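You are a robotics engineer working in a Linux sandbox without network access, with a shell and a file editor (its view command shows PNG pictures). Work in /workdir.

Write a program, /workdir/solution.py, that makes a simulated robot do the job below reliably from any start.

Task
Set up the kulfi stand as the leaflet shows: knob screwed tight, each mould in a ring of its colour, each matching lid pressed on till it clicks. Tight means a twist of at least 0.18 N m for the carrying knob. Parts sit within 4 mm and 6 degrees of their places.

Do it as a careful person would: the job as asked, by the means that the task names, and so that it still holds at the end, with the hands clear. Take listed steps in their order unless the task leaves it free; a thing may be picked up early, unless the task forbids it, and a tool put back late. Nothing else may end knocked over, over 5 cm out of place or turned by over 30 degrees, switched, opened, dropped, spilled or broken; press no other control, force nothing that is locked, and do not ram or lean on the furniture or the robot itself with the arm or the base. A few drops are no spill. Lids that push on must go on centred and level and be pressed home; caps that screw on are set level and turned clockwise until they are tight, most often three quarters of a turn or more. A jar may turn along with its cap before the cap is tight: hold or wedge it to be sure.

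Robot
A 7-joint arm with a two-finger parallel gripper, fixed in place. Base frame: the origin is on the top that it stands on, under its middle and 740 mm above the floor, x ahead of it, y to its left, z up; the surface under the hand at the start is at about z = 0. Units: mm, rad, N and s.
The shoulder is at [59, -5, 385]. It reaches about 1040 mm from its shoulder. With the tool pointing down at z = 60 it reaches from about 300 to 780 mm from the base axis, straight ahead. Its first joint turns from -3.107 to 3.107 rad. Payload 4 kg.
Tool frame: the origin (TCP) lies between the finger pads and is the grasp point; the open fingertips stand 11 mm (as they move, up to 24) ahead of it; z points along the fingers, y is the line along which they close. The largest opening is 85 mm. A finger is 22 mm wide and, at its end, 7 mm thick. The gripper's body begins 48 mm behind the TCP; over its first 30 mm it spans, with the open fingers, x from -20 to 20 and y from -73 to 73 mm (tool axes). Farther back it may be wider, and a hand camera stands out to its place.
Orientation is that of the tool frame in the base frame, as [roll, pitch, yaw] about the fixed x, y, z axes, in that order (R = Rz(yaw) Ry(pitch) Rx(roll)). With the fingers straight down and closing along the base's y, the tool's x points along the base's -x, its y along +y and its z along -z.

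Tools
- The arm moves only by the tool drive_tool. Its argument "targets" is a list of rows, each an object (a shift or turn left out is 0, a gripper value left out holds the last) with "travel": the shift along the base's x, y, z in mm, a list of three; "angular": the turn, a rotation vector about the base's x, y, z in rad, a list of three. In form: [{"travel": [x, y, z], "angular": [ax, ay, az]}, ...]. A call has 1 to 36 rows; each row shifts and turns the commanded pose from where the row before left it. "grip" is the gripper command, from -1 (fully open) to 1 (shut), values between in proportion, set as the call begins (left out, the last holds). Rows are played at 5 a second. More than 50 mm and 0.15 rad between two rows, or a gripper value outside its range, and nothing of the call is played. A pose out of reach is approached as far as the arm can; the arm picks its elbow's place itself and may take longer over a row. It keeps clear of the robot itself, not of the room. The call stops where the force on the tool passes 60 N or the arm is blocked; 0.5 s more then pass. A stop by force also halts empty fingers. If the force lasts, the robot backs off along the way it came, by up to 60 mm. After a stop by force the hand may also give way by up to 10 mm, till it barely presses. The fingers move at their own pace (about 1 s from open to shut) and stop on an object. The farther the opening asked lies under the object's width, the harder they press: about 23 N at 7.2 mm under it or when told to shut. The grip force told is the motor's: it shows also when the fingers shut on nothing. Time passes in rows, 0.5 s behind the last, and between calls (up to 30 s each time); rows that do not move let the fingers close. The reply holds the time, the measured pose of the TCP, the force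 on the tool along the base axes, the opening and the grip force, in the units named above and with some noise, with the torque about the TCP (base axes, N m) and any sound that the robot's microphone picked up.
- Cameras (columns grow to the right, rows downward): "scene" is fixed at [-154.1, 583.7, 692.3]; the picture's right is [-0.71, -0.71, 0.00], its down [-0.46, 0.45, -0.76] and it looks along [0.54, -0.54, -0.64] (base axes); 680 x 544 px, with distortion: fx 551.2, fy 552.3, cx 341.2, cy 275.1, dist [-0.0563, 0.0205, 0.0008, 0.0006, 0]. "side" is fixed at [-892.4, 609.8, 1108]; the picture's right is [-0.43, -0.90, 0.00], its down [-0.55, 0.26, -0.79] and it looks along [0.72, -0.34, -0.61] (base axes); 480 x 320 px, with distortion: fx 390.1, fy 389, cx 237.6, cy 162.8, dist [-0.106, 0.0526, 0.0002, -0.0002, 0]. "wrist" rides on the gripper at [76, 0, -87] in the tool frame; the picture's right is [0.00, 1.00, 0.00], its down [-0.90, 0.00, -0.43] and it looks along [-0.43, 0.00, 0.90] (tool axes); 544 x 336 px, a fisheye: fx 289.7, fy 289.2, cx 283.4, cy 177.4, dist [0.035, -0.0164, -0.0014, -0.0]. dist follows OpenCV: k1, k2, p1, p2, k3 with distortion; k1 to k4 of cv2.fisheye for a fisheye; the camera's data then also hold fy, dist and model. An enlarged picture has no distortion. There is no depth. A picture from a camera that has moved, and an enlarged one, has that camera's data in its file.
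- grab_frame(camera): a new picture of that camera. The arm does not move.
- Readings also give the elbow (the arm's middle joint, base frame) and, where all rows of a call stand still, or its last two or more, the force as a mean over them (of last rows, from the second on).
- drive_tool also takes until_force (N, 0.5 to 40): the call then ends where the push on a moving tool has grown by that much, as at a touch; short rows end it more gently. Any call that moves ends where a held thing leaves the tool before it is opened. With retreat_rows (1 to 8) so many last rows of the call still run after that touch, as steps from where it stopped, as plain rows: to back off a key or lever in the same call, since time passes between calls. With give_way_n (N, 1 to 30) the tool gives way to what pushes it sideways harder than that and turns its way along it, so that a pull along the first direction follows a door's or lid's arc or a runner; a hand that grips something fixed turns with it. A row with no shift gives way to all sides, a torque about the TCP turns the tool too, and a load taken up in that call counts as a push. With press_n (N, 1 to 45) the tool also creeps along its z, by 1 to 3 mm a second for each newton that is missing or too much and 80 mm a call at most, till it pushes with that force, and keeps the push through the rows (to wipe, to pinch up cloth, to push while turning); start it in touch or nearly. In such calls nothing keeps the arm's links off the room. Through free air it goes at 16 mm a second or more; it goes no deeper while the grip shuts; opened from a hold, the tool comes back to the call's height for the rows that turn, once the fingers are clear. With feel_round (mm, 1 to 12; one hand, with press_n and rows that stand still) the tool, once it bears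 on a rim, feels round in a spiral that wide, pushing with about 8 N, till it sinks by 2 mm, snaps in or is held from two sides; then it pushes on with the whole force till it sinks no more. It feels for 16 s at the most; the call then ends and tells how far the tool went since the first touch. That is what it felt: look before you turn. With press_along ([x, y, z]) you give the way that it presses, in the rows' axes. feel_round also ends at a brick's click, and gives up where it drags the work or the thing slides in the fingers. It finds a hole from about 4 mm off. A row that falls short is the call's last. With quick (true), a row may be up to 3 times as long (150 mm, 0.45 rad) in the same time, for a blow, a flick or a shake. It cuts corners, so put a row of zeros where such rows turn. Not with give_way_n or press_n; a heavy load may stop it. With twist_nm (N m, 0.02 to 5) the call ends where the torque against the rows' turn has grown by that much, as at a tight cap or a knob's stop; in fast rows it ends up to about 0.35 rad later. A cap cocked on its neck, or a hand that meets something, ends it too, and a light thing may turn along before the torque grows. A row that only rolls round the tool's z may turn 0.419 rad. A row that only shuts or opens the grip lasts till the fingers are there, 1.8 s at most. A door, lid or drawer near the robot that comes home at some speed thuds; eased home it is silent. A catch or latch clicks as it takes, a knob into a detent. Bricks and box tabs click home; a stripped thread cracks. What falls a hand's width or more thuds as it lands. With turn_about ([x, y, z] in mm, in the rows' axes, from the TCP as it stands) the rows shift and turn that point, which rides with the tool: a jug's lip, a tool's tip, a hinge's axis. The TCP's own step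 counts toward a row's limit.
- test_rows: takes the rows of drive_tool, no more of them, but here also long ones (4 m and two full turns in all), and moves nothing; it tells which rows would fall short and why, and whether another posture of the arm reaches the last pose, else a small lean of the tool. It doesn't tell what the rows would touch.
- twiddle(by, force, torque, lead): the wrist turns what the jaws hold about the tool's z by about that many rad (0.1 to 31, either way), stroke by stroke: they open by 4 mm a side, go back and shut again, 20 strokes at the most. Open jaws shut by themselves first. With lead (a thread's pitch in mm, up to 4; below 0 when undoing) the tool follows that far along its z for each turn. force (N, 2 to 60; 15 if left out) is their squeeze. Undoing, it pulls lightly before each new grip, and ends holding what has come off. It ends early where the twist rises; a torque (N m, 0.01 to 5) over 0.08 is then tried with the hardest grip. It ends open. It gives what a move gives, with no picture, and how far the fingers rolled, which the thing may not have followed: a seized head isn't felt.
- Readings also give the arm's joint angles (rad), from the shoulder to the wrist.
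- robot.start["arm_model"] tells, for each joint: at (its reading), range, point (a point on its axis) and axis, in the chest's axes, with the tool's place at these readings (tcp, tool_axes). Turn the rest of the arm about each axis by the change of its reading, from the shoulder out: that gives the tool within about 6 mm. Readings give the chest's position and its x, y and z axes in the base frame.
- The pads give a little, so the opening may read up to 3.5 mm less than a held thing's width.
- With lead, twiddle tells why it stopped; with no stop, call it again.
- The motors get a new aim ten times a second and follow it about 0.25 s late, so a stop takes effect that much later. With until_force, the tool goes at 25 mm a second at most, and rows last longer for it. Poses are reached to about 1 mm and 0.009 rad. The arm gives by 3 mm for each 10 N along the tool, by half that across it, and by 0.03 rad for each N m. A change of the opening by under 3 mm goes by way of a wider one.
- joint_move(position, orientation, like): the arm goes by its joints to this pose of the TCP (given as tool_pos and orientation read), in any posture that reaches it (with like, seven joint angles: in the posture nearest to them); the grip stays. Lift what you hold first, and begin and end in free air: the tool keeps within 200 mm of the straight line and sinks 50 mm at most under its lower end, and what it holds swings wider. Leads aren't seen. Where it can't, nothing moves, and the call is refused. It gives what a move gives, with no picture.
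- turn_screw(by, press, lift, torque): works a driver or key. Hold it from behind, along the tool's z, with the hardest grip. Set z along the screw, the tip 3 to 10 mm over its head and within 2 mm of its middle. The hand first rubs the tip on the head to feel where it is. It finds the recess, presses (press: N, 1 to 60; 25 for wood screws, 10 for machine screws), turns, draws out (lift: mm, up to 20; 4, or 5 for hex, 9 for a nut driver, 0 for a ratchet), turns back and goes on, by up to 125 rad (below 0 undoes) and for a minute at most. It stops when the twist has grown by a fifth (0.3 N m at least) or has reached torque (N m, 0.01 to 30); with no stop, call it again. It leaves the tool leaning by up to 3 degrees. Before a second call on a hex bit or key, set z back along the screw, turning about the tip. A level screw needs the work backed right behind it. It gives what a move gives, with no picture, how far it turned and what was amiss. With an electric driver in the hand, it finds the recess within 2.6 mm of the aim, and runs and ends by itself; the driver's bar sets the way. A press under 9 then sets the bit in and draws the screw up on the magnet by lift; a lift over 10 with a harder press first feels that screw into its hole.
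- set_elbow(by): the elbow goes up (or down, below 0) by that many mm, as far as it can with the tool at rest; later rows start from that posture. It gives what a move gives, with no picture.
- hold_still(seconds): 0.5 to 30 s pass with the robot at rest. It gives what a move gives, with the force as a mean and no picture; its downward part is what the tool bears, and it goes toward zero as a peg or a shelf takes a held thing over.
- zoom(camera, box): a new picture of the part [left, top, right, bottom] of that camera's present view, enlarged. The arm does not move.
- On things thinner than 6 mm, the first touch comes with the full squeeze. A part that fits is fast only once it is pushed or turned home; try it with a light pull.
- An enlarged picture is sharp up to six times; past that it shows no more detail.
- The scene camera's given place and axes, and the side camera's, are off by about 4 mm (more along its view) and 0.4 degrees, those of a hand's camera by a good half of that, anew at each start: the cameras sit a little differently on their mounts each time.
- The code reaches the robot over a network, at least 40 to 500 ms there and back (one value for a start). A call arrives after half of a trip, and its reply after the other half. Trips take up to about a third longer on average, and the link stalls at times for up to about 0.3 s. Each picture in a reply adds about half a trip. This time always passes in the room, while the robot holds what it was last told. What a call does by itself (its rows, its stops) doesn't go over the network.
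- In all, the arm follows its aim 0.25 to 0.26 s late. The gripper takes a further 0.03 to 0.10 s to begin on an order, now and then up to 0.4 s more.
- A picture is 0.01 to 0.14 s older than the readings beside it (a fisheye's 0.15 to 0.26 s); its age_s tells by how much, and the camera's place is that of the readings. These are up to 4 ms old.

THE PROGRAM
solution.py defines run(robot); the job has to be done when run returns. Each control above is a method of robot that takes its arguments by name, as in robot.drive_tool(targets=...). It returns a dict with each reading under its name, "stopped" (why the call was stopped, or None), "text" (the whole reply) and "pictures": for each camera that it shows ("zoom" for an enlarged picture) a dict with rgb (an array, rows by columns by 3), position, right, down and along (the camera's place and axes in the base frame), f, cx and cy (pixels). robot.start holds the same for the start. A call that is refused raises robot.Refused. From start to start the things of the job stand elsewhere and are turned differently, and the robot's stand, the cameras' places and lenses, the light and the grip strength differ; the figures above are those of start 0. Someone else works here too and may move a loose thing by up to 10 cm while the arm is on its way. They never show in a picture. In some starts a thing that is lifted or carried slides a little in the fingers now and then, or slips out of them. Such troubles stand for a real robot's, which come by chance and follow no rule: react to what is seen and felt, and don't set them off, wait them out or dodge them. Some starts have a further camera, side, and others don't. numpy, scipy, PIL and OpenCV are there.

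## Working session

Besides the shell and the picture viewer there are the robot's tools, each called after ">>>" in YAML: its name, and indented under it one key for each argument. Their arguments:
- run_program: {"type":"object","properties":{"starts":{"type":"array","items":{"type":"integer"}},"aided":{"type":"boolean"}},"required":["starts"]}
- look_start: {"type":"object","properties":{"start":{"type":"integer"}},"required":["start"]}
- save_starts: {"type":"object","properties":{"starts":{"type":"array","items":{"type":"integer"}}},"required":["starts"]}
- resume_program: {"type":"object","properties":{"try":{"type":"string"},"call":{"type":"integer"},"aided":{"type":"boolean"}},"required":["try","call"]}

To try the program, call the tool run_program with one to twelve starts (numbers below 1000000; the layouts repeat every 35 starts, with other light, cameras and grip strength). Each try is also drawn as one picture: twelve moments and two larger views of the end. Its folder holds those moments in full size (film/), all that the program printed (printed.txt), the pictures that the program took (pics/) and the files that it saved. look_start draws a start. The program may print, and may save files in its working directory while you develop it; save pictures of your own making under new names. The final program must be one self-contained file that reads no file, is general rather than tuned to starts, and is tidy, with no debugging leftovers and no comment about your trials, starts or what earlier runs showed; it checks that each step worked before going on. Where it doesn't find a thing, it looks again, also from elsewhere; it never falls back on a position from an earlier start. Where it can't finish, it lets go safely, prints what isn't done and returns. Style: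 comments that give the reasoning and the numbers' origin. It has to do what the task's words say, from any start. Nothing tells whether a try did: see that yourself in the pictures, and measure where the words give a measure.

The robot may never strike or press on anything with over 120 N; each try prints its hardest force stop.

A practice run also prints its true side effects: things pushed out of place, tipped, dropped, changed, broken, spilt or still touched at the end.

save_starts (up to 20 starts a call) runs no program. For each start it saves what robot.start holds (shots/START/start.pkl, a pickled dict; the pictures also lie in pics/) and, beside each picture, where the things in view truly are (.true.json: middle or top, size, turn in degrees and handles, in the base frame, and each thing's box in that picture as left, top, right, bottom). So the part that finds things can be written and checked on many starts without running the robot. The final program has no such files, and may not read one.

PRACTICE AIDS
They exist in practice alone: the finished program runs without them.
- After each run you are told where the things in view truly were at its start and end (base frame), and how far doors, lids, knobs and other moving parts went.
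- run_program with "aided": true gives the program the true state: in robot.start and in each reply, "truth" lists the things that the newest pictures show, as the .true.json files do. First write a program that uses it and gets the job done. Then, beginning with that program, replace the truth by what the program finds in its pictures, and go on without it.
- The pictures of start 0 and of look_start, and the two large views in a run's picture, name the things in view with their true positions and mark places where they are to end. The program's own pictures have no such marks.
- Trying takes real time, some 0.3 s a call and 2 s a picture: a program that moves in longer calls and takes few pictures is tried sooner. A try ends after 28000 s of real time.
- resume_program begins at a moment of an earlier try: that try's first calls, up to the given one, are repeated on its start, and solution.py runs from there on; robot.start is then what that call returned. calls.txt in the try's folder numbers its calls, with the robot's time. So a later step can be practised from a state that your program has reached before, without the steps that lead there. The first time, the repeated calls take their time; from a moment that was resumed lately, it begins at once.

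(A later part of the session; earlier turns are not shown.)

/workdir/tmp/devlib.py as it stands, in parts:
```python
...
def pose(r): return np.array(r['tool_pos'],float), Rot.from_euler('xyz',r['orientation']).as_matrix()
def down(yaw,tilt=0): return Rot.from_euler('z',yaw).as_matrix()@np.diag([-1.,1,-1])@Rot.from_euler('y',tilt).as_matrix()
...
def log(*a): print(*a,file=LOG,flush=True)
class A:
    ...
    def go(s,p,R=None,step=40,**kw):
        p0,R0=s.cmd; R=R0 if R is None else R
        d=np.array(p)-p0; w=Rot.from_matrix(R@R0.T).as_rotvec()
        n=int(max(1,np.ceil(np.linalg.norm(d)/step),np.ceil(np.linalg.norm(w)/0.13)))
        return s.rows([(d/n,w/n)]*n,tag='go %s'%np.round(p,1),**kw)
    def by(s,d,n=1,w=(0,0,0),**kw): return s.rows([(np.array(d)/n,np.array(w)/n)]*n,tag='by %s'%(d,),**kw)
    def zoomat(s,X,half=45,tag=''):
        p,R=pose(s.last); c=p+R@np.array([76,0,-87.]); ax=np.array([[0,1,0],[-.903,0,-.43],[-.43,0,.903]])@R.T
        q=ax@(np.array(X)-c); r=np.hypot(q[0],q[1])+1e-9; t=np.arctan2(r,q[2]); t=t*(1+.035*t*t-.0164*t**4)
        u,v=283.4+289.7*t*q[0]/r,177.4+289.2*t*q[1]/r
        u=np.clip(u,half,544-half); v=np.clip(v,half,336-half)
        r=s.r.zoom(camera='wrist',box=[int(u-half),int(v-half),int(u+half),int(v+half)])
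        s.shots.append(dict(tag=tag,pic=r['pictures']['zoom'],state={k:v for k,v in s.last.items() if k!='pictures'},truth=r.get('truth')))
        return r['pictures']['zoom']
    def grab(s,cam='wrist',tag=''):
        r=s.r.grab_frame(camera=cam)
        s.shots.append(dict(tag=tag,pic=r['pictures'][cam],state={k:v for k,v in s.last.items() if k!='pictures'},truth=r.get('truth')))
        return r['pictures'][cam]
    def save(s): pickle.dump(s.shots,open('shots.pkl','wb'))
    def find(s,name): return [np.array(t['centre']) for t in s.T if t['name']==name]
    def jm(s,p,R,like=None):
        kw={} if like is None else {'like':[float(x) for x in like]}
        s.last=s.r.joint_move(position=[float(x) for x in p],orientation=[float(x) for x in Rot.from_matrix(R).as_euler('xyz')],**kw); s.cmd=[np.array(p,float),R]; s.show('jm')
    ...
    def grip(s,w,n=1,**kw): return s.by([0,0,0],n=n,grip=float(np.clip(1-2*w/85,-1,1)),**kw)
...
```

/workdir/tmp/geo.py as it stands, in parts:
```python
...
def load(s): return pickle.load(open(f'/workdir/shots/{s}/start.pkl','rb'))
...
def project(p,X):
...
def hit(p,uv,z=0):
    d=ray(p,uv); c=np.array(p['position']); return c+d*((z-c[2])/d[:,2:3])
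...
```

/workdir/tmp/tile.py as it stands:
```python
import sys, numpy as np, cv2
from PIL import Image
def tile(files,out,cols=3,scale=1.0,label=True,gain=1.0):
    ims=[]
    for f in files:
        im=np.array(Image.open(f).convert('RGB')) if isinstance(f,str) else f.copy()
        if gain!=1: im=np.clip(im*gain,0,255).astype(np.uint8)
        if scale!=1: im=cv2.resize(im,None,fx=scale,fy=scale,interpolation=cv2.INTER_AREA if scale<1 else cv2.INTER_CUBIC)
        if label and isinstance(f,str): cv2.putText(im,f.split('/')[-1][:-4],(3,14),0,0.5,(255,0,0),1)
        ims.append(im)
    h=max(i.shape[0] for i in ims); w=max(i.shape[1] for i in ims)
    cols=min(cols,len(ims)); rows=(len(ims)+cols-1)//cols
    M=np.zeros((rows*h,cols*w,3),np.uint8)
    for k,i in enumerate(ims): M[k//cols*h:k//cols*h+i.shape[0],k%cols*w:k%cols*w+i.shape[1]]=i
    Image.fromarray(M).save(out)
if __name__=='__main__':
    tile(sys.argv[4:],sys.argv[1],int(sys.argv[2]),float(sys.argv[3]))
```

View /workdir/tmp/a.png

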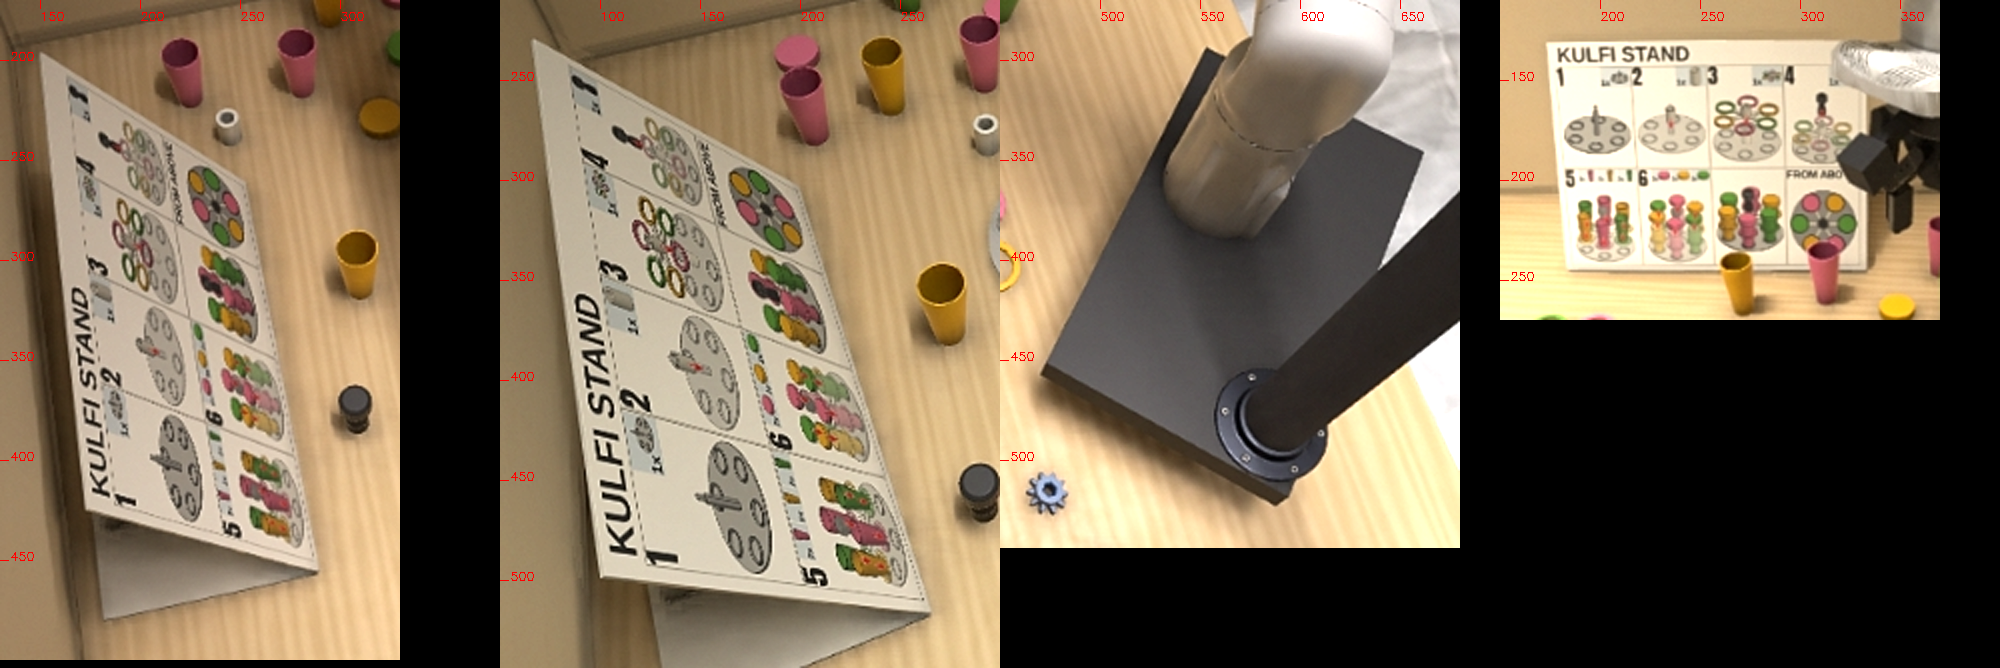

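```bash
cd /workdir; python3 - <<'EOF'
import sys; sys.path.insert(0,'tmp')
from geo import *
from scipy.optimize import least_squares
np.set_printoptions(precision=1,suppress=True)
for s,o,pts in [(1,(130,170),[(41,53),(245,182),(318,571),(86,509)]),(4,(50,210),[(32,41),(298,187),(430,611),(102,577)])]:
    p=load(s)['pictures']['scene']; uv=np.array(pts)/2+o-0.25
    b=hit(p,uv[1:3],2)
    def C(x):
        u=np.array([np.cos(x[2]),np.sin(x[2]),0]); v=np.array([-u[1],u[0],0])*x[4]+[0,0,x[5]]; c=np.array([x[0],x[1],2])
        return np.array([c+u*x[3]/2+v,c+u*x[3]/2,c-u*x[3]/2,c-u*x[3]/2+v])
    r=least_squares(lambda x:(project(p,C(x))-uv).ravel(),[*b.mean(0)[:2],-0.8,400,150,250]); print(s,r.x,np.degrees(r.x[2]),r.fun)
p=load(1)['pictures']['scene']; uv=np.array([(205,48),(423,152),(41,374),(290,490)])/2+(450,270)
for z in (80,100,120,140): print(z,hit(p,uv,z)[:,:2].ravel())
p=load(0)['pictures']['scene']; uv=np.array([(391,404),(496,314),(657,349),(530,512),(528,525)])
for z in (80,100,120,140): print(z,hit(p,uv,z)[:,:2].ravel())
EOF
cat > tmp/exp.py <<'EOF'
def run(robot):
    a=A(robot); p=robot.start['pictures']['scene']
    c=p['position']-p['along']*p['position'][2]/p['along'][2]; az0=np.arctan2(c[1],c[0])
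    def P(az,r,z): return np.array([r*np.cos(az),r*np.sin(az),z])
    def Rt(phi,tilt=0): return down(phi-np.pi,tilt)
    p0,R0=pose(a.last); az=np.arctan2(p0[1],p0[0])
    a.go(P(az,420,380))
    q=a.last['joint angles']; log(q)
    phi=az-q[6]+np.sin(q[2])*0; 
    a.jm(P(az0,420,380),Rt(az0+1.57),like=[az0,0.2,0,1.7,0,1.2,-1.57])
    for d in [-0.85,-0.3,0.25,0.8]:
        az=az0+d+0.4
        a.go(P(az,420,380),Rt(az+1.57)); a.grab('wrist','wide')
        for box in ([0,0,290,290],[254,0,544,290]):
            r=robot.zoom(camera='wrist',box=box); a.shots.append(dict(tag='half',pic=r['pictures']['zoom'],state={k:v for k,v in a.last.items() if k!='pictures'},truth=r.get('truth')))
    a.grab('scene','scene')
    a.save()
EOF
cat tmp/devlib.py tmp/exp.py > solution.py
```

```text
1 [544.7 199.7  -0.8 424.  152.7 258.8] -46.14212630828152 [ 0.   0.2 -0.1 -0.2  0.1  0.3 -0.  -0.3]
4 [540.7  58.9  -0.7 418.4 150.7 258.3] -40.255475519239134 [ 0.   0.2 -0.1 -0.2  0.2  0.3 -0.1 -0.2]
80 [ 121.  -150.4  -94.1 -151.4  119.5  215.4  -94.2  198.3]
100 [ 121.1 -136.7  -90.2 -137.8  119.7  222.6  -90.3  205.7]
120 [ 121.2 -123.   -86.2 -124.1  119.9  229.7  -86.3  213.2]
140 [ 121.4 -109.4  -82.3 -110.4  120.   236.9  -82.4  220.7]
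80 [ 121.9  213.9  118.4  -36.2  -97.5 -145.   -92.5  215.3  -99.   230.4]
100 [ 112.9  226.   109.5  -16.   -99.3 -121.2  -94.5  227.3 -100.8  241.9]
120 [ 103.9  238.1  100.6    4.3 -101.2  -97.4  -96.5  239.3 -102.6  253.5]
140 [  94.9  250.2   91.7   24.5 -103.   -73.6  -98.5  251.4 -104.4  265. ]
```

>>> run_program:
  starts: [10,22,8]
  aided: true

```text
start 10: the program ran to its end; ended at 16 s after 19 calls; force stops 0; side effects: none; picture: runs/011_start10/film.png
truly, at the start (base frame, mm): kulfi stand middle [217.0, 184.0, 44.0], turned -1.0 degrees; spacer tube middle [374.0, 323.0, 18.0], turned -38.0 degrees; ring rack middle [-9.0, 262.0, 15.0], turned 0.0 degrees; kulfi mould middle [541.0, 164.0, 40.0], turned -156.0 degrees; kulfi mould middle [366.0, 196.0, 40.0], turned -155.0 degrees; kulfi mould middle [470.0, 441.0, 40.0], turned 179.0 degrees; kulfi mould middle [406.0, 396.0, 40.0], turned 57.0 degrees; kulfi mould middle [537.0, 496.0, 40.0], turned 101.0 degrees; kulfi mould middle [467.0, 221.0, 40.0], turned -60.0 degrees; carrying knob middle [22.0, 383.0, 29.0], turned 174.0 degrees; mould lid middle [489.0, 322.0, 7.0], turned 87.0 degrees; mould lid middle [241.0, 356.0, 7.0], turned 98.0 degrees; mould lid middle [378.0, 117.0, 7.0], turned 22.0 degrees; mould lid middle [490.0, -50.0, 7.0], turned 115.0 degrees; mould lid middle [302.0, 51.0, 7.0], turned -174.0 degrees; mould lid middle [465.0, 73.0, 7.0], turned -4.0 degrees
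truly, at the end (base frame, mm): kulfi stand middle [217.0, 184.0, 44.0], turned -1.0 degrees; spacer tube middle [374.0, 323.0, 18.0], turned -38.0 degrees; ring rack middle [-9.0, 262.0, 15.0], turned 0.0 degrees; kulfi mould middle [541.0, 164.0, 40.0], turned -156.0 degrees; kulfi mould middle [366.0, 196.0, 40.0], turned -155.0 degrees; kulfi mould middle [470.0, 441.0, 40.0], turned 179.0 degrees; kulfi mould middle [406.0, 396.0, 40.0], turned 57.0 degrees; kulfi mould middle [537.0, 496.0, 40.0], turned 101.0 degrees; kulfi mould middle [467.0, 221.0, 40.0], turned -60.0 degrees; carrying knob middle [22.0, 383.0, 29.0], turned 174.0 degrees; mould lid middle [489.0, 322.0, 7.0], turned 87.0 degrees; mould lid middle [241.0, 356.0, 7.0], turned 98.0 degrees; mould lid middle [378.0, 117.0, 7.0], turned 22.0 degrees; mould lid middle [490.0, -50.0, 7.0], turned 115.0 degrees; mould lid middle [302.0, 51.0, 7.0], turned -174.0 degrees; mould lid middle [465.0, 73.0, 7.0], turned -4.0 degrees

start 22: the program ran to its end; ended at 28 s after 19 calls; force stops 0; side effects: none; picture: runs/011_start22/film.png
truly, at the start (base frame, mm): kulfi stand middle [502.0, -85.0, 44.0], turned -45.0 degrees; spacer tube middle [846.0, -151.0, 18.0], turned 24.0 degrees; ring rack middle [368.0, 121.0, 15.0], turned 74.0 degrees; kulfi mould middle [644.0, -174.0, 40.0], turned 115.0 degrees; kulfi mould middle [709.0, -116.0, 40.0], turned -37.0 degrees; kulfi mould middle [586.0, 64.0, 40.0], turned 36.0 degrees; kulfi mould middle [790.0, -95.0, 40.0], turned -166.0 degrees; kulfi mould middle [918.0, -126.0, 40.0], turned -83.0 degrees; kulfi mould middle [668.0, 1.0, 40.0], turned -145.0 degrees; carrying knob middle [667.0, -272.0, 29.0],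 turned 17.0 degrees; mould lid middle [825.0, -221.0, 7.0], turned -126.0 degrees; mould lid middle [392.0, -220.0, 7.0], turned 15.0 degrees; mould lid middle [494.0, -395.0, 7.0], turned -48.0 degrees; mould lid middle [585.0, -249.0, 7.0], turned -134.0 degrees; mould lid middle [551.0, -314.0, 7.0], turned -17.0 degrees; mould lid middle [686.0, -350.0, 7.0], turned 131.0 degrees
truly, at the end (base frame, mm): kulfi stand middle [502.0, -85.0, 44.0], turned -45.0 degrees; spacer tube middle [846.0, -151.0, 18.0], turned 24.0 degrees; ring rack middle [368.0, 121.0, 15.0], turned 74.0 degrees; kulfi mould middle [644.0, -174.0, 40.0], turned 115.0 degrees; kulfi mould middle [709.0, -116.0, 40.0], turned -37.0 degrees; kulfi mould middle [586.0, 64.0, 40.0], turned 36.0 degrees; kulfi mould middle [790.0, -95.0, 40.0], turned -166.0 degrees; kulfi mould middle [918.0, -126.0, 40.0], turned -83.0 degrees; kulfi mould middle [668.0, 1.0, 40.0], turned -145.0 degrees; carrying knob middle [667.0, -272.0, 29.0], turned 17.0 degrees; mould lid middle [825.0, -221.0, 7.0], turned -126.0 degrees; mould lid middle [392.0, -220.0, 7.0], turned 15.0 degrees; mould lid middle [494.0, -395.0, 7.0], turned -48.0 degrees; mould lid middle [585.0, -249.0, 7.0], turned -134.0 degrees; mould lid middle [551.0, -314.0, 7.0], turned -17.0 degrees; mould lid middle [686.0, -350.0, 7.0], turned 131.0 degrees

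start 8: the program ran to its end; ended at 22 s after 19 calls; force stops 0; side effects: none; picture: runs/011_start8/film.png
truly, at the start (base frame, mm): kulfi stand middle [396.0, -50.0, 44.0], turned -45.0 degrees; spacer tube middle [373.0, 207.0, 18.0], turned -120.0 degrees; ring rack middle [234.0, 119.0, 15.0], turned -37.0 degrees; kulfi mould middle [554.0, -95.0, 40.0], turned -76.0 degrees; kulfi mould middle [331.0, -191.0, 40.0], turned 24.0 degrees; kulfi mould middle [673.0, -42.0, 40.0], turned 117.0 degrees; kulfi mould middle [806.0, -95.0, 40.0], turned 103.0 degrees; kulfi mould middle [493.0, -252.0, 40.0], turned 89.0 degrees; kulfi mould middle [536.0, -21.0, 40.0], turned 47.0 degrees; carrying knob middle [423.0, 125.0, 29.0], turned 103.0 degrees; mould lid middle [360.0, -261.0, 7.0], turned -30.0 degrees; mould lid middle [418.0, -373.0, 7.0], turned -26.0 degrees; mould lid middle [682.0, -161.0, 7.0], turned -114.0 degrees; mould lid middle [588.0, -334.0, 7.0], turned 106.0 degrees; mould lid middle [469.0, -176.0, 7.0], turned -59.0 degrees; mould lid middle [606.0, -4.0, 7.0], turned -119.0 degrees
truly, at the end (base frame, mm): kulfi stand middle [396.0, -50.0, 44.0], turned -45.0 degrees; spacer tube middle [373.0, 207.0, 18.0], turned -120.0 degrees; ring rack middle [234.0, 119.0, 15.0], turned -37.0 degrees; kulfi mould middle [554.0, -95.0, 40.0], turned -76.0 degrees; kulfi mould middle [331.0, -191.0, 40.0], turned 24.0 degrees; kulfi mould middle [673.0, -42.0, 40.0], turned 117.0 degrees; kulfi mould middle [806.0, -95.0, 40.0], turned 103.0 degrees; kulfi mould middle [493.0, -252.0, 40.0], turned 89.0 degrees; kulfi mould middle [536.0, -21.0, 40.0], turned 47.0 degrees; carrying knob middle [423.0, 125.0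, 29.0], turned 103.0 degrees; mould lid middle [360.0, -261.0, 7.0], turned -30.0 degrees; mould lid middle [418.0, -373.0, 7.0], turned -26.0 degrees; mould lid middle [682.0, -161.0, 7.0], turned -114.0 degrees; mould lid middle [588.0, -334.0, 7.0], turned 106.0 degrees; mould lid middle [469.0, -176.0, 7.0], turned -59.0 degrees; mould lid middle [606.0, -4.0, 7.0], turned -119.0 degrees
```

```bash
cd /workdir; ls runs | tail -3; cut -c1-250 runs/*_start22/log.txt; python3 - <<'EOF'
import sys,glob,pickle; sys.path.insert(0,'/workdir/tmp')
from tile import tile
S=pickle.load(open(glob.glob('runs/*_start22')[0]+'/shots.pkl','rb'))
tile([S[i]['pic']['rgb'] for i in [0,3,6,9,1,4,7,10,2,5,8,11]],'tmp/a.png',4,0.8); print([s['pic']['f'] for s in S])
EOF
```

```text
011_start10
011_start22
011_start8
go [ 311.2 -282.1  380. ] t 1.6 p [309.8, -281.6, 379.8] e [-1.39  0.46 -0.2 ] [-4. -4. -1.] F [-0.3, 0.5, 0.1] M [-0.01, -0.02, 0.0] w 85.3 0.0 q [-0.773, 0.19, 0.091, 1.735, -0.019, 1.215, -2.272]   
[-0.773, 0.19, 0.091, 1.735, -0.019, 1.215, -2.272]
jm t 11.0 p [409.2, -93.5, 379.7] e [-0.17  0.4  -0.3 ] [2. 3. 1.] F [-0.1, -0.2, -0.3] M [-0.03, 0.02, -0.02] w 85.3 0.1 q [-1.161, 0.892, -1.84, 1.742, 0.85, 1.669, 0.632]   
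go [ 327.8 -262.6  380. ] t 13.6 p [328.8, -262.2, 379.1] e [ 1.03  0.41 -0.9 ] [-2.  3.  0.] F [-0.1, 0.2, 0.1] M [0.0, -0.01, 0.01] w 85.3 0.1 q [-1.616, 0.962, -1.876, 1.705, 0.916, 1.744, 0.651]   
go [416.7 -52.6 380. ] t 18.1 p [415.9, -52.3, 379.5] e [-0.8   0.26 -0.5 ] [-3. -2. -2.] F [0.2, -0.1, -0.7] M [0.03, -0.03, -0.01] w 85.3 0.1 q [-1.056, 0.869, -1.826, 1.752, 0.838, 1.644, 0.627]   
go [382.7 173.  380. ] t 21.7 p [382.5, 173.7, 380.0] e [-0.22  0.71  0.  ] [-4. -3. -2.] F [-0.5, 0.0, 0.3] M [0.0, -0.04, 0.0] w 85.3 0.0 q [-0.426, 0.803, -1.742, 1.73, 0.791, 1.585, 0.616]   
go [235.9 347.5 380. ] t 25.3 p [235.0, 348.2, 379.7] e [-0.85  0.68 -0.3 ] [-3. -1. -2.] F [-0.9, 0.6, 1.1] M [0.0, -0.04, 0.02] w 85.3 0.1 q [0.23, 0.777, -1.642, 1.66, 0.775, 1.56, 0.628]   
[289.7, 196.6, 333.9, 289.7, 196.6, 333.9, 289.7, 196.6, 333.9, 289.7, 196.6, 333.9, 634.6]
```

View /workdir/tmp/a.png

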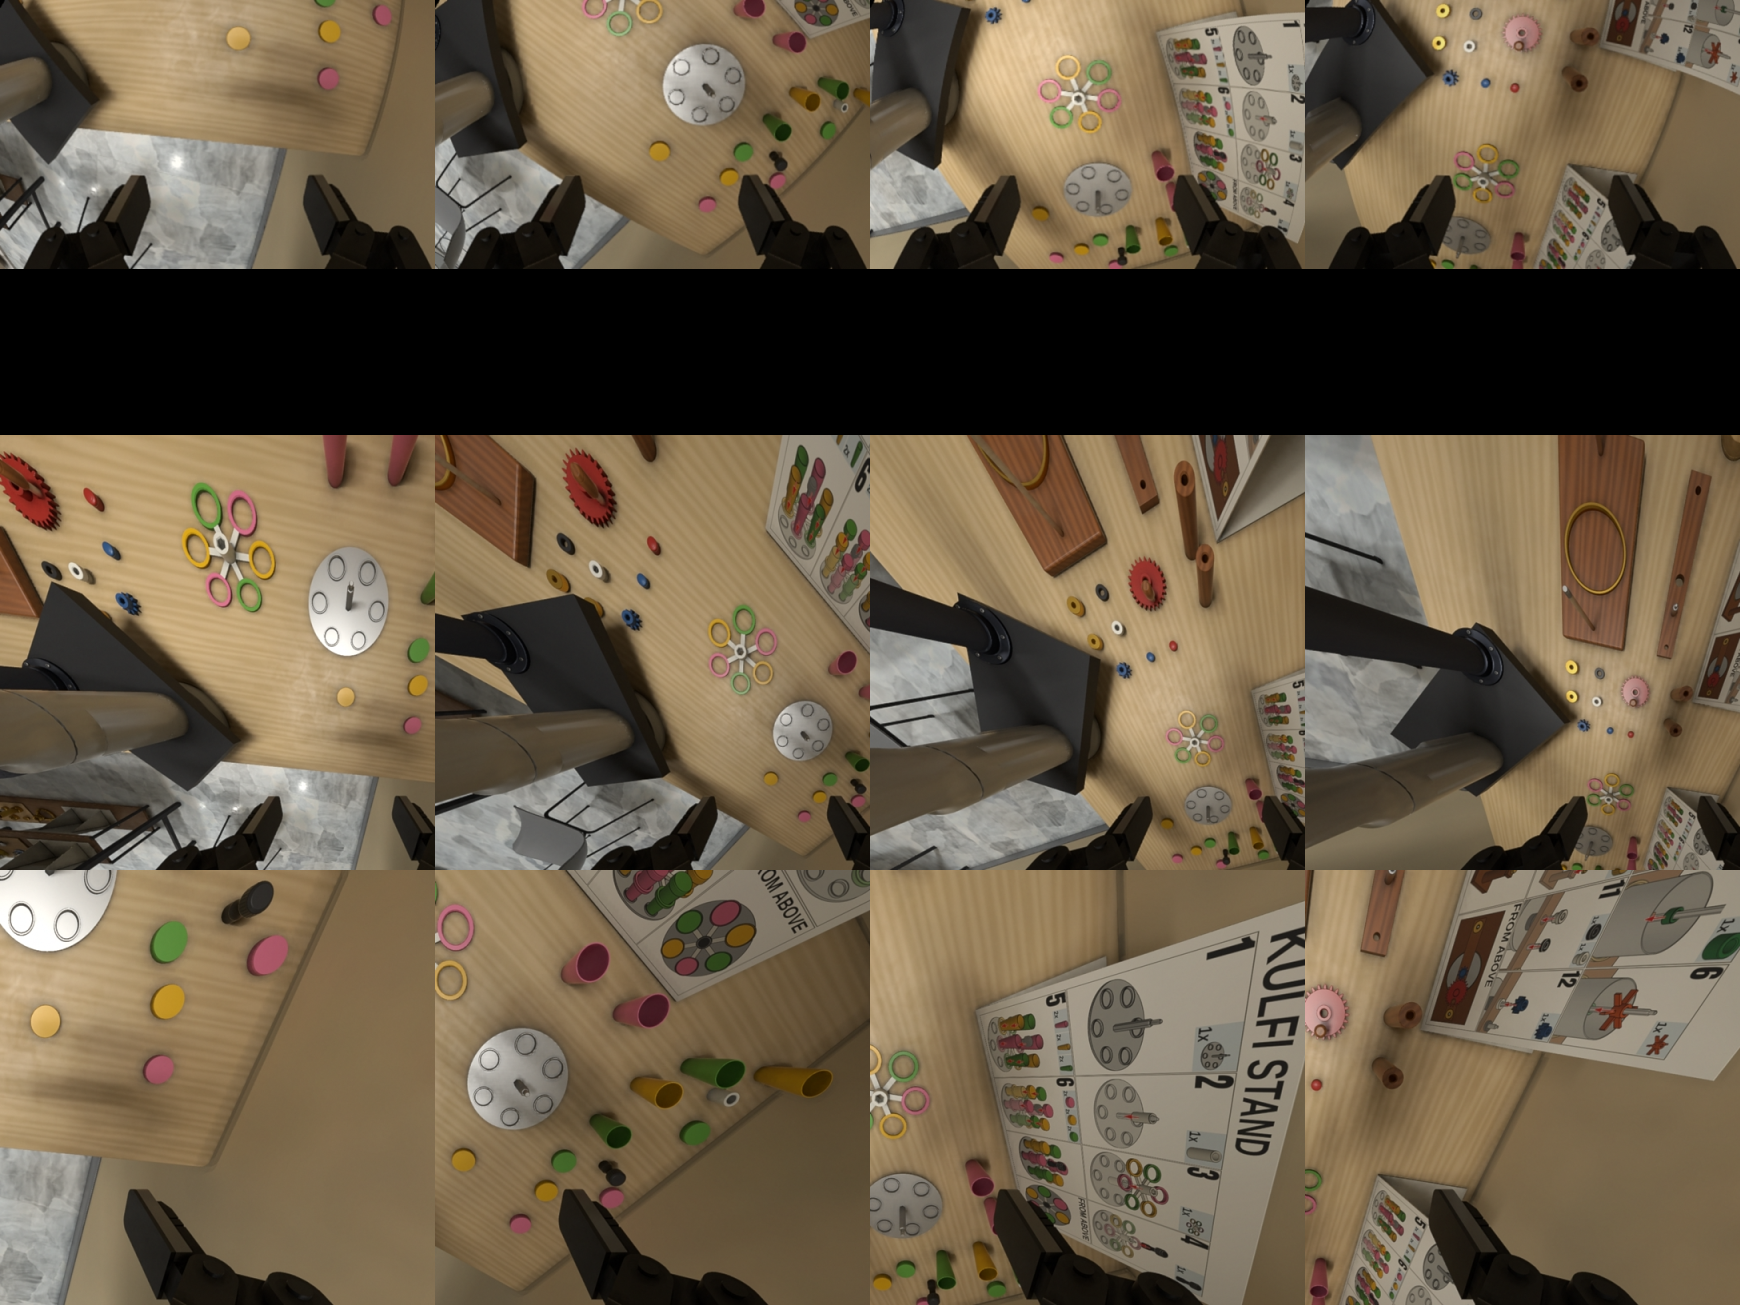

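```bash
cd /workdir
mkdir -p src; cat > src/p10_view.py <<'EOF'
# ---------------------------------------------------------------- pictures

class View:
    """One picture with its camera model. `mount` corrects the camera's given place:
    a shift (mm) and a turn (rad), both in the camera's own axes."""

    def __init__(self, picture, mount=None):
        self.rgb = picture["rgb"]
        self.given = (np.array(picture["position"], float),
                      np.array([picture[k] for k in ("right", "down", "along")], float))
        self.f = np.array([picture["f"], picture.get("fy", picture["f"])])
        self.c = np.array([picture["cx"], picture["cy"]])
        self.model, self.dist = picture.get("model"), picture.get("dist")
        self.remount(np.zeros(6) if mount is None else mount)
        # Logarithms make an edge as strong in shadow as in light; the offset tames dark grain.
        self.log = cv2.GaussianBlur(np.log(self.rgb.astype(np.float32) + 14), (0, 0), 0.6)
        self.hand = None    # (TCP, tool axes, opening) for a picture of the hand's camera

    def remount(self, mount):
        position, axes = self.given
        self.eye = position + mount[:3] @ axes
        self.axes = rot(mount[3:]).T @ axes

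    def project(self, points):
        q = (points - self.eye) @ self.axes.T
        x, y, z = q[..., 0], q[..., 1], q[..., 2]
        if self.model == "fisheye":
            r = np.hypot(x, y) + 1e-9
            t = np.minimum(np.arctan2(r, z), 1.5)
            k, t2 = self.dist, t * t
            gain = t * (1 + t2 * (k[0] + t2 * (k[1] + t2 * (k[2] + t2 * k[3])))) / r
            a, b = x * gain, y * gain
        else:
            z = np.maximum(z, 1e-3)
            a, b = x / z, y / z
            if self.model:
                k1, k2, p1, p2, k3 = self.dist
                r2 = np.minimum(a * a + b * b, 3.0)
                gain = 1 + r2 * (k1 + r2 * (k2 + r2 * k3))
                a, b = a * (gain + 2 * p1 * b) + p2 * (r2 + 2 * a * a), \
                    b * (gain + 2 * p2 * a) + p1 * (r2 + 2 * b * b)
        return np.clip(np.stack([a, b], -1) * self.f + self.c, -1e4, 1e4)

    def inside(self, pixels, margin=3):
        height, width = self.rgb.shape[:2]
        return np.all((pixels > margin) & (pixels < np.array([width, height]) - 1 - margin), -1)

    def sample(self, pixels, image=None):
        """The picture (by default its logarithm) at an array of pixel positions."""
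        image = self.log if image is None else image
        grid = pixels.astype(np.float32)
        out = cv2.remap(image, grid if grid.ndim == 3 else grid[None], None, cv2.INTER_LINEAR,
                        borderMode=cv2.BORDER_REPLICATE)
        return out if grid.ndim == 3 else out[0]

    def behind_fingers(self, points):
        """Which points the fingers hide: the line of sight passes through one of their boxes."""
        hidden = np.zeros(points.shape[:-1], bool)
        if self.hand is not None:
            tcp, axes, opening = self.hand
            eye = (self.eye - tcp) @ axes
            sight = (points - tcp) @ axes - eye
            sight[np.abs(sight) < 1e-6] = 1e-6
            for low, high in finger_boxes(opening):
                t0, t1 = (low - 1.5 - eye) / sight, (high + 1.5 - eye) / sight
                enter, leave = np.minimum(t0, t1).max(-1), np.maximum(t0, t1).min(-1)
                hidden |= (enter < leave) & (enter < 1) & (leave > 0)
        return hidden

    def sees(self, points):
        return self.inside(self.project(points)) & ~self.behind_fingers(points)

    def match(self, points, tangents, reach):
        """Looks for an edge up to `reach` mm across each model point. Returns the pixels found,
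        the normals, the edge strengths (log contrast per pixel) and the pixels per mm."""
        pixels = self.project(points)
        along = unit(self.project(points + 0.2 * tangents) - pixels)
        normal = np.stack([-along[:, 1], along[:, 0]], -1)
        scale = self.f[0] / np.linalg.norm(points - self.eye, axis=1)
        span = np.maximum(reach * scale, 1.5)
        n = int(np.clip(np.ceil(span.max() * 1.5), 4, 40))
        steps = np.linspace(-1, 1, 2 * n + 1)
        line = pixels[:, None] + normal[:, None] * (span[:, None] * steps)[..., None]
        # Colour difference across the edge, averaged over three places along it.
        slope = sum(self.sample(line + (0.75 * normal + s * along)[:, None])
                    - self.sample(line + (s * along - 0.75 * normal)[:, None]) for s in (-1.2, 0, 1.2))
        strength = np.sqrt((slope ** 2).mean(-1)) / 4.5
        peak = np.zeros_like(strength)
        peak[:, 1:-1] = (strength[:, 1:-1] >= strength[:, :-2]) & (strength[:, 1:-1] > strength[:, 2:])
        # The square root and the bell let a near, weaker edge win over a far, stronger one.
        best = np.clip((peak * np.sqrt(strength) * np.exp(-steps ** 2)).argmax(1), 1, 2 * n - 1)
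        row = np.arange(len(points))
        a, b, c = (strength[row, best + k] for k in (-1, 0, 1))
        between = np.clip((a - c) / np.minimum(2 * (a - 2 * b + c), -1e-9), -0.5, 0.5)
        found = pixels + normal * (span * (best + between - n) / n)[:, None]
        return found, normal, b * peak[row, best], scale


def fit(views, model, guess, prior, reaches, remount=False):
    """Pulls a model's edges onto the pictures' edges.

    model(values, eye) gives (points, tangents, visible) of its edges; `prior` is how far each
    value is expected to be from the guess. With `remount`, the last six values are the camera's
    mount. Returns the values and the share of visible edge points that lie on an edge."""
    guess, prior = np.array(guess, float), np.array(prior, float)
    values, share = guess.copy(), 0.0

    def misfits(values, matches):
        out = []
        for view, (keep, found, normal, scale) in zip(views, matches):
            if remount:
                view.remount(values[-6:])
            out.append(((view.project(model(values, view.eye)[0][keep]) - found) * normal).sum(1) / scale)
        return np.concatenate(out)

    for reach in reaches:
        matches, strengths = [], []
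        for view in views:
            if remount:
                view.remount(values[-6:])
            points, tangents, visible = model(values, view.eye)
            keep = visible & view.sees(points)
            if keep.sum() < 10:
                return values, 0.0
            found, normal, strength, scale = view.match(points[keep], tangents[keep], reach)
            matches.append((keep, found, normal, scale))
            strengths.append(strength)
        strength = np.concatenate(strengths)
        # An edge is placed to about half a pixel, and the models hold to about a quarter mm.
        noise = np.hypot(0.5 / np.concatenate([m[3] for m in matches]), 0.25)
        misfit = misfits(values, matches)
        jacobian = np.stack([(misfits(values + 1e-3 * step, matches) - misfit) / 1e-3
                             for step in np.diag(prior)], 1)
        move = np.zeros(len(values))
        for _ in range(4):
            left = misfit + jacobian @ move
            weight = np.clip(strength / EDGE - 0.5, 0, 1) / (1 + (left / np.hypot(noise, 0.3 * reach)) ** 2) ** 2
            # Neighbouring points share their errors, so four count as one.
            weighted = jacobian.T * (weight / noise ** 2 / 4)
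            move = -np.linalg.solve(weighted @ jacobian + np.eye(len(values)),
                                    weighted @ misfit + (values - guess) / prior)
        values = values + move * prior
        share = np.mean((strength > EDGE) & (np.abs(misfit + jacobian @ move) < 1.5 * noise))
    if remount:
        for view in views:
            view.remount(values[-6:])
    return values, share
EOF
cat > src/p00_head.py <<'EOF'
import cv2
import numpy as np
from scipy.spatial.transform import Rotation

UP = np.array([0.0, 0.0, 1.0])
EDGE = 0.012


def rot(vector):
    return cv2.Rodrigues(np.asarray(vector, float))[0]


def unit(vectors):
    return vectors / (np.linalg.norm(vectors, axis=-1, keepdims=True) + 1e-12)

EOF
cat > tmp/meas.py <<'EOF'
import sys,pickle; sys.path.insert(0,'tmp')
from tile import tile
exec(open('src/p00_head.py').read()+open('src/p10_view.py').read())
np.set_printoptions(precision=2,suppress=True,linewidth=170)
S=pickle.load(open('runs/004_start14/shots.pkl','rb'))
def circ(c,r,n):
    a=np.arange(n)*2*np.pi/n; d=np.c_[np.cos(a),np.sin(a),0*a]
    return c+r*d, np.c_[-d[:,1],d[:,0],0*a]
def model(v,eye):
    P,T=circ(np.array([v[0],v[1],7]),v[3],120); P=[P];T=[T]
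    for k in range(6):
        a=v[2]+k*np.pi/3; p,t=circ(np.array([v[0]+62*np.cos(a),v[1]+62*np.sin(a),v[5]]),v[4],24); P.append(p);T.append(t)
    P=np.concatenate(P); return P,np.concatenate(T),np.ones(len(P),bool)
V=[View(S[i]['pic']) for i in (0,2,6)]
v,sh=fit(V,model,[465,-23,np.radians(-39),85,16,10,0,0,0,0,0,0],[5,5,.1,.01,1,2,3,3,3,.005,.005,.005],[5,4,3,2,1.5,1,1,.7,.7],True)
print(v[:6],v[6:9],v[9:]*1000,sh); mount=v[6:]
np.save('tmp/mount14.npy',mount)
def ortho(view,c,half,z,res):
    g=np.arange(-half,half,res); X,Y=np.meshgrid(g,g); return view.sample(view.project(np.stack([c[0]+X,c[1]+Y,0*X+z],-1)),view.rgb)
ims=[]
def draw(im,res,rs):
    im=np.clip(im*1.5,0,255).astype(np.uint8); h=im.shape[0]/2
    for r in range(0,int(h*res),1):
        for sg in(-1,1):
            L=10 if r%5==0 else 4
            cv2.line(im,(int(round(h+sg*r/res)),int(h)),(int(round(h+sg*r/res)),int(h+L)),(255,0,0)); cv2.line(im,(int(h),int(round(h+sg*r/res))),(int(h+L),int(round(h+sg*r/res))),(255,0,0))
    return im
a=v[2]+np.pi/3*2; seat=v[:2]+62*np.array([np.cos(a),np.sin(a)])
ims.append(draw(ortho(V[0],seat,25,v[5],.125),.125,[]))
ims.append(draw(ortho(View(S[1]['pic'],mount),v[:2],12.5,87,.0625),.0625,[]))
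for i,c,z,half in [(8,(356,-197),36,17),(10,(335,177),30,17),(11,(378,-127),57,20),(12,(407,-330),80,25),(13,(453,-211),13,25)]:
    ims.append(draw(ortho(View(S[i]['pic'],mount),c,half,z,half/200),half/200,[]))
a=np.radians(75); ims.append(draw(ortho(View(S[9]['pic'],mount),np.array([335,177])+62*np.array([np.cos(a),np.sin(a)]),28,6,.14),.14,[]))
tile(ims,'tmp/a.png',4)
EOF
python3 tmp/meas.py
```

```text
[464.04 -22.02  -0.68  85.    15.93  11.06] [-3.21  0.99  3.3 ] [ 1.38 -2.1  -0.72] 1.0
```

View /workdir/tmp/a.png

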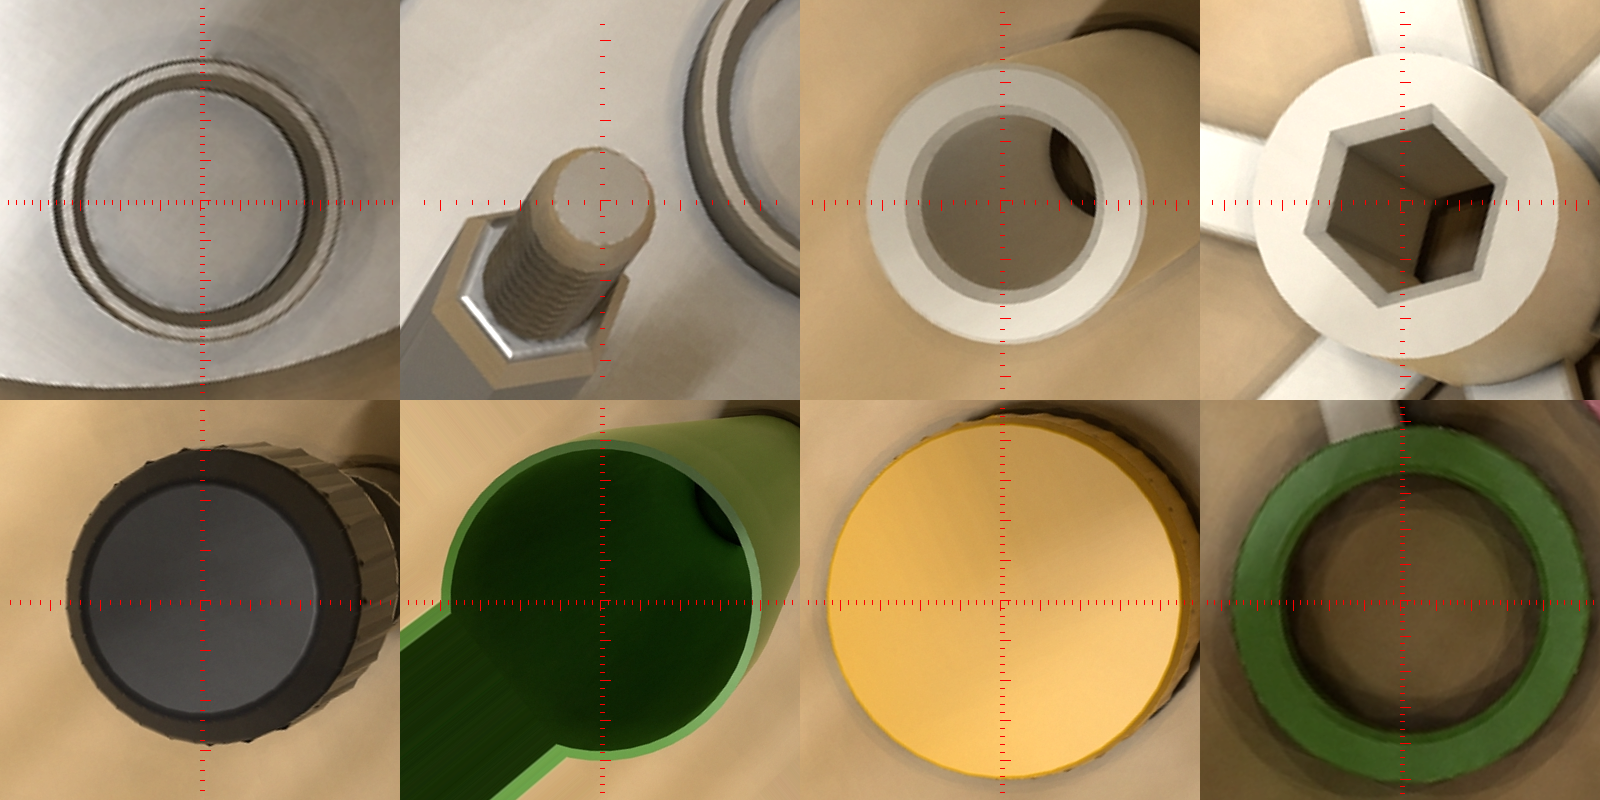

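```bash
cd /workdir
cat > tmp/exp.py <<'EOF'
def run(robot):
    a=A(robot); p=robot.start['pictures']['scene']; Z=np.array([0,0,1.])
    c=p['position']-p['along']*p['position'][2]/p['along'][2]; az0=np.arctan2(c[1],c[0])
    def P(az,r,z): return np.array([r*np.cos(az),r*np.sin(az),z])
    def Rt(phi,tilt=0): return Rot.from_euler('z',phi).as_matrix()@np.diag([1.,-1,-1])@Rot.from_euler('y',tilt).as_matrix()
    def Z_(cam,box,tag):
        r=robot.zoom(camera=cam,box=box); a.shots.append(dict(tag=tag,pic=r['pictures']['zoom'],state={k:v for k,v in a.last.items() if k!='pictures'},truth=r.get('truth')))
    p0,R0=pose(a.last); az=np.arctan2(p0[1],p0[0])
    a.go(P(az,420,380))
    a.jm(P(az0-0.5,400,380),Rt(az0-0.5,0.25),like=[az0-0.5,0.1,0,1.8,0,1.0,0])
    for d,t in [(-0.5,0.25),(-0.5,0.87),(0.6,0.87),(0.6,0.25)]:
        a.go(P(az0+d,400,380),Rt(az0+d,t)); a.grab('wrist','survey')
    S=a.find('kulfi stand')[0]*[1,1,0]; az=np.arctan2(S[1],S[0])
    for d,off,z in [(1.7,50,190),(0,10,165),(-1.7,50,190)]:
        R=Rt(az+d); a.go(S+Z*z-R[:,0]*off,R); a.by([0,0,0]); a.grab('wrist','standwide'); Z_('wrist',[150,0,420,270],'stand')
    if abs(p['position'][0]-220.5)<1:
        a.go([450,-150,260],Rt(az-1.0)); 
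        d=np.array([450,-150,0])-p['position']; look=np.arctan2(d[1],d[0])
        for phi,ws in [(look-np.pi/2,[85,40]),(look,[85,60,40])]:
            a.go([450,-150,260],Rt(phi))
            for w in ws:
                a.grip(w,n=5)
                q=np.array([p['right'],p['down'],p['along']])@(np.array([450,-150,370])-p['position']); u,v=p['cx']+p['f']*q[0]/q[2],p['cy']+p['f']*q[1]/q[2]
                Z_('scene',[int(u-130),int(max(0,v-104)),int(u+130),int(max(0,v-104)+208)],'hand')
        a.grip(85,n=3)
        for name,z in [('spacer tube',18),('ring rack',15),('carrying knob',30),('kulfi mould',40),('mould lid',7)]:
            c=min(a.find(name),key=lambda c:abs(np.hypot(c[0],c[1])-480))*[1,1,0]; az=np.arctan2(c[1],c[0])
            a.go(c+Z*220,Rt(az-1.5))
            for d,off,zz in [(-1.5,0,130),(0,50,150),(1.5,-45,130)]:
                R=Rt(az+d); zz+=30*(name in('ring rack','kulfi mould')); a.go(c+Z*zz-R[:,0]*off,R); a.by([0,0,0]); a.zoomat(c+Z*z,125 if name=='ring rack' else 60,name)
            a.go(c+Z*220,Rt(az))
    a.save()
EOF
cat tmp/devlib.py tmp/exp.py > solution.py
```

```text
(no output)
```

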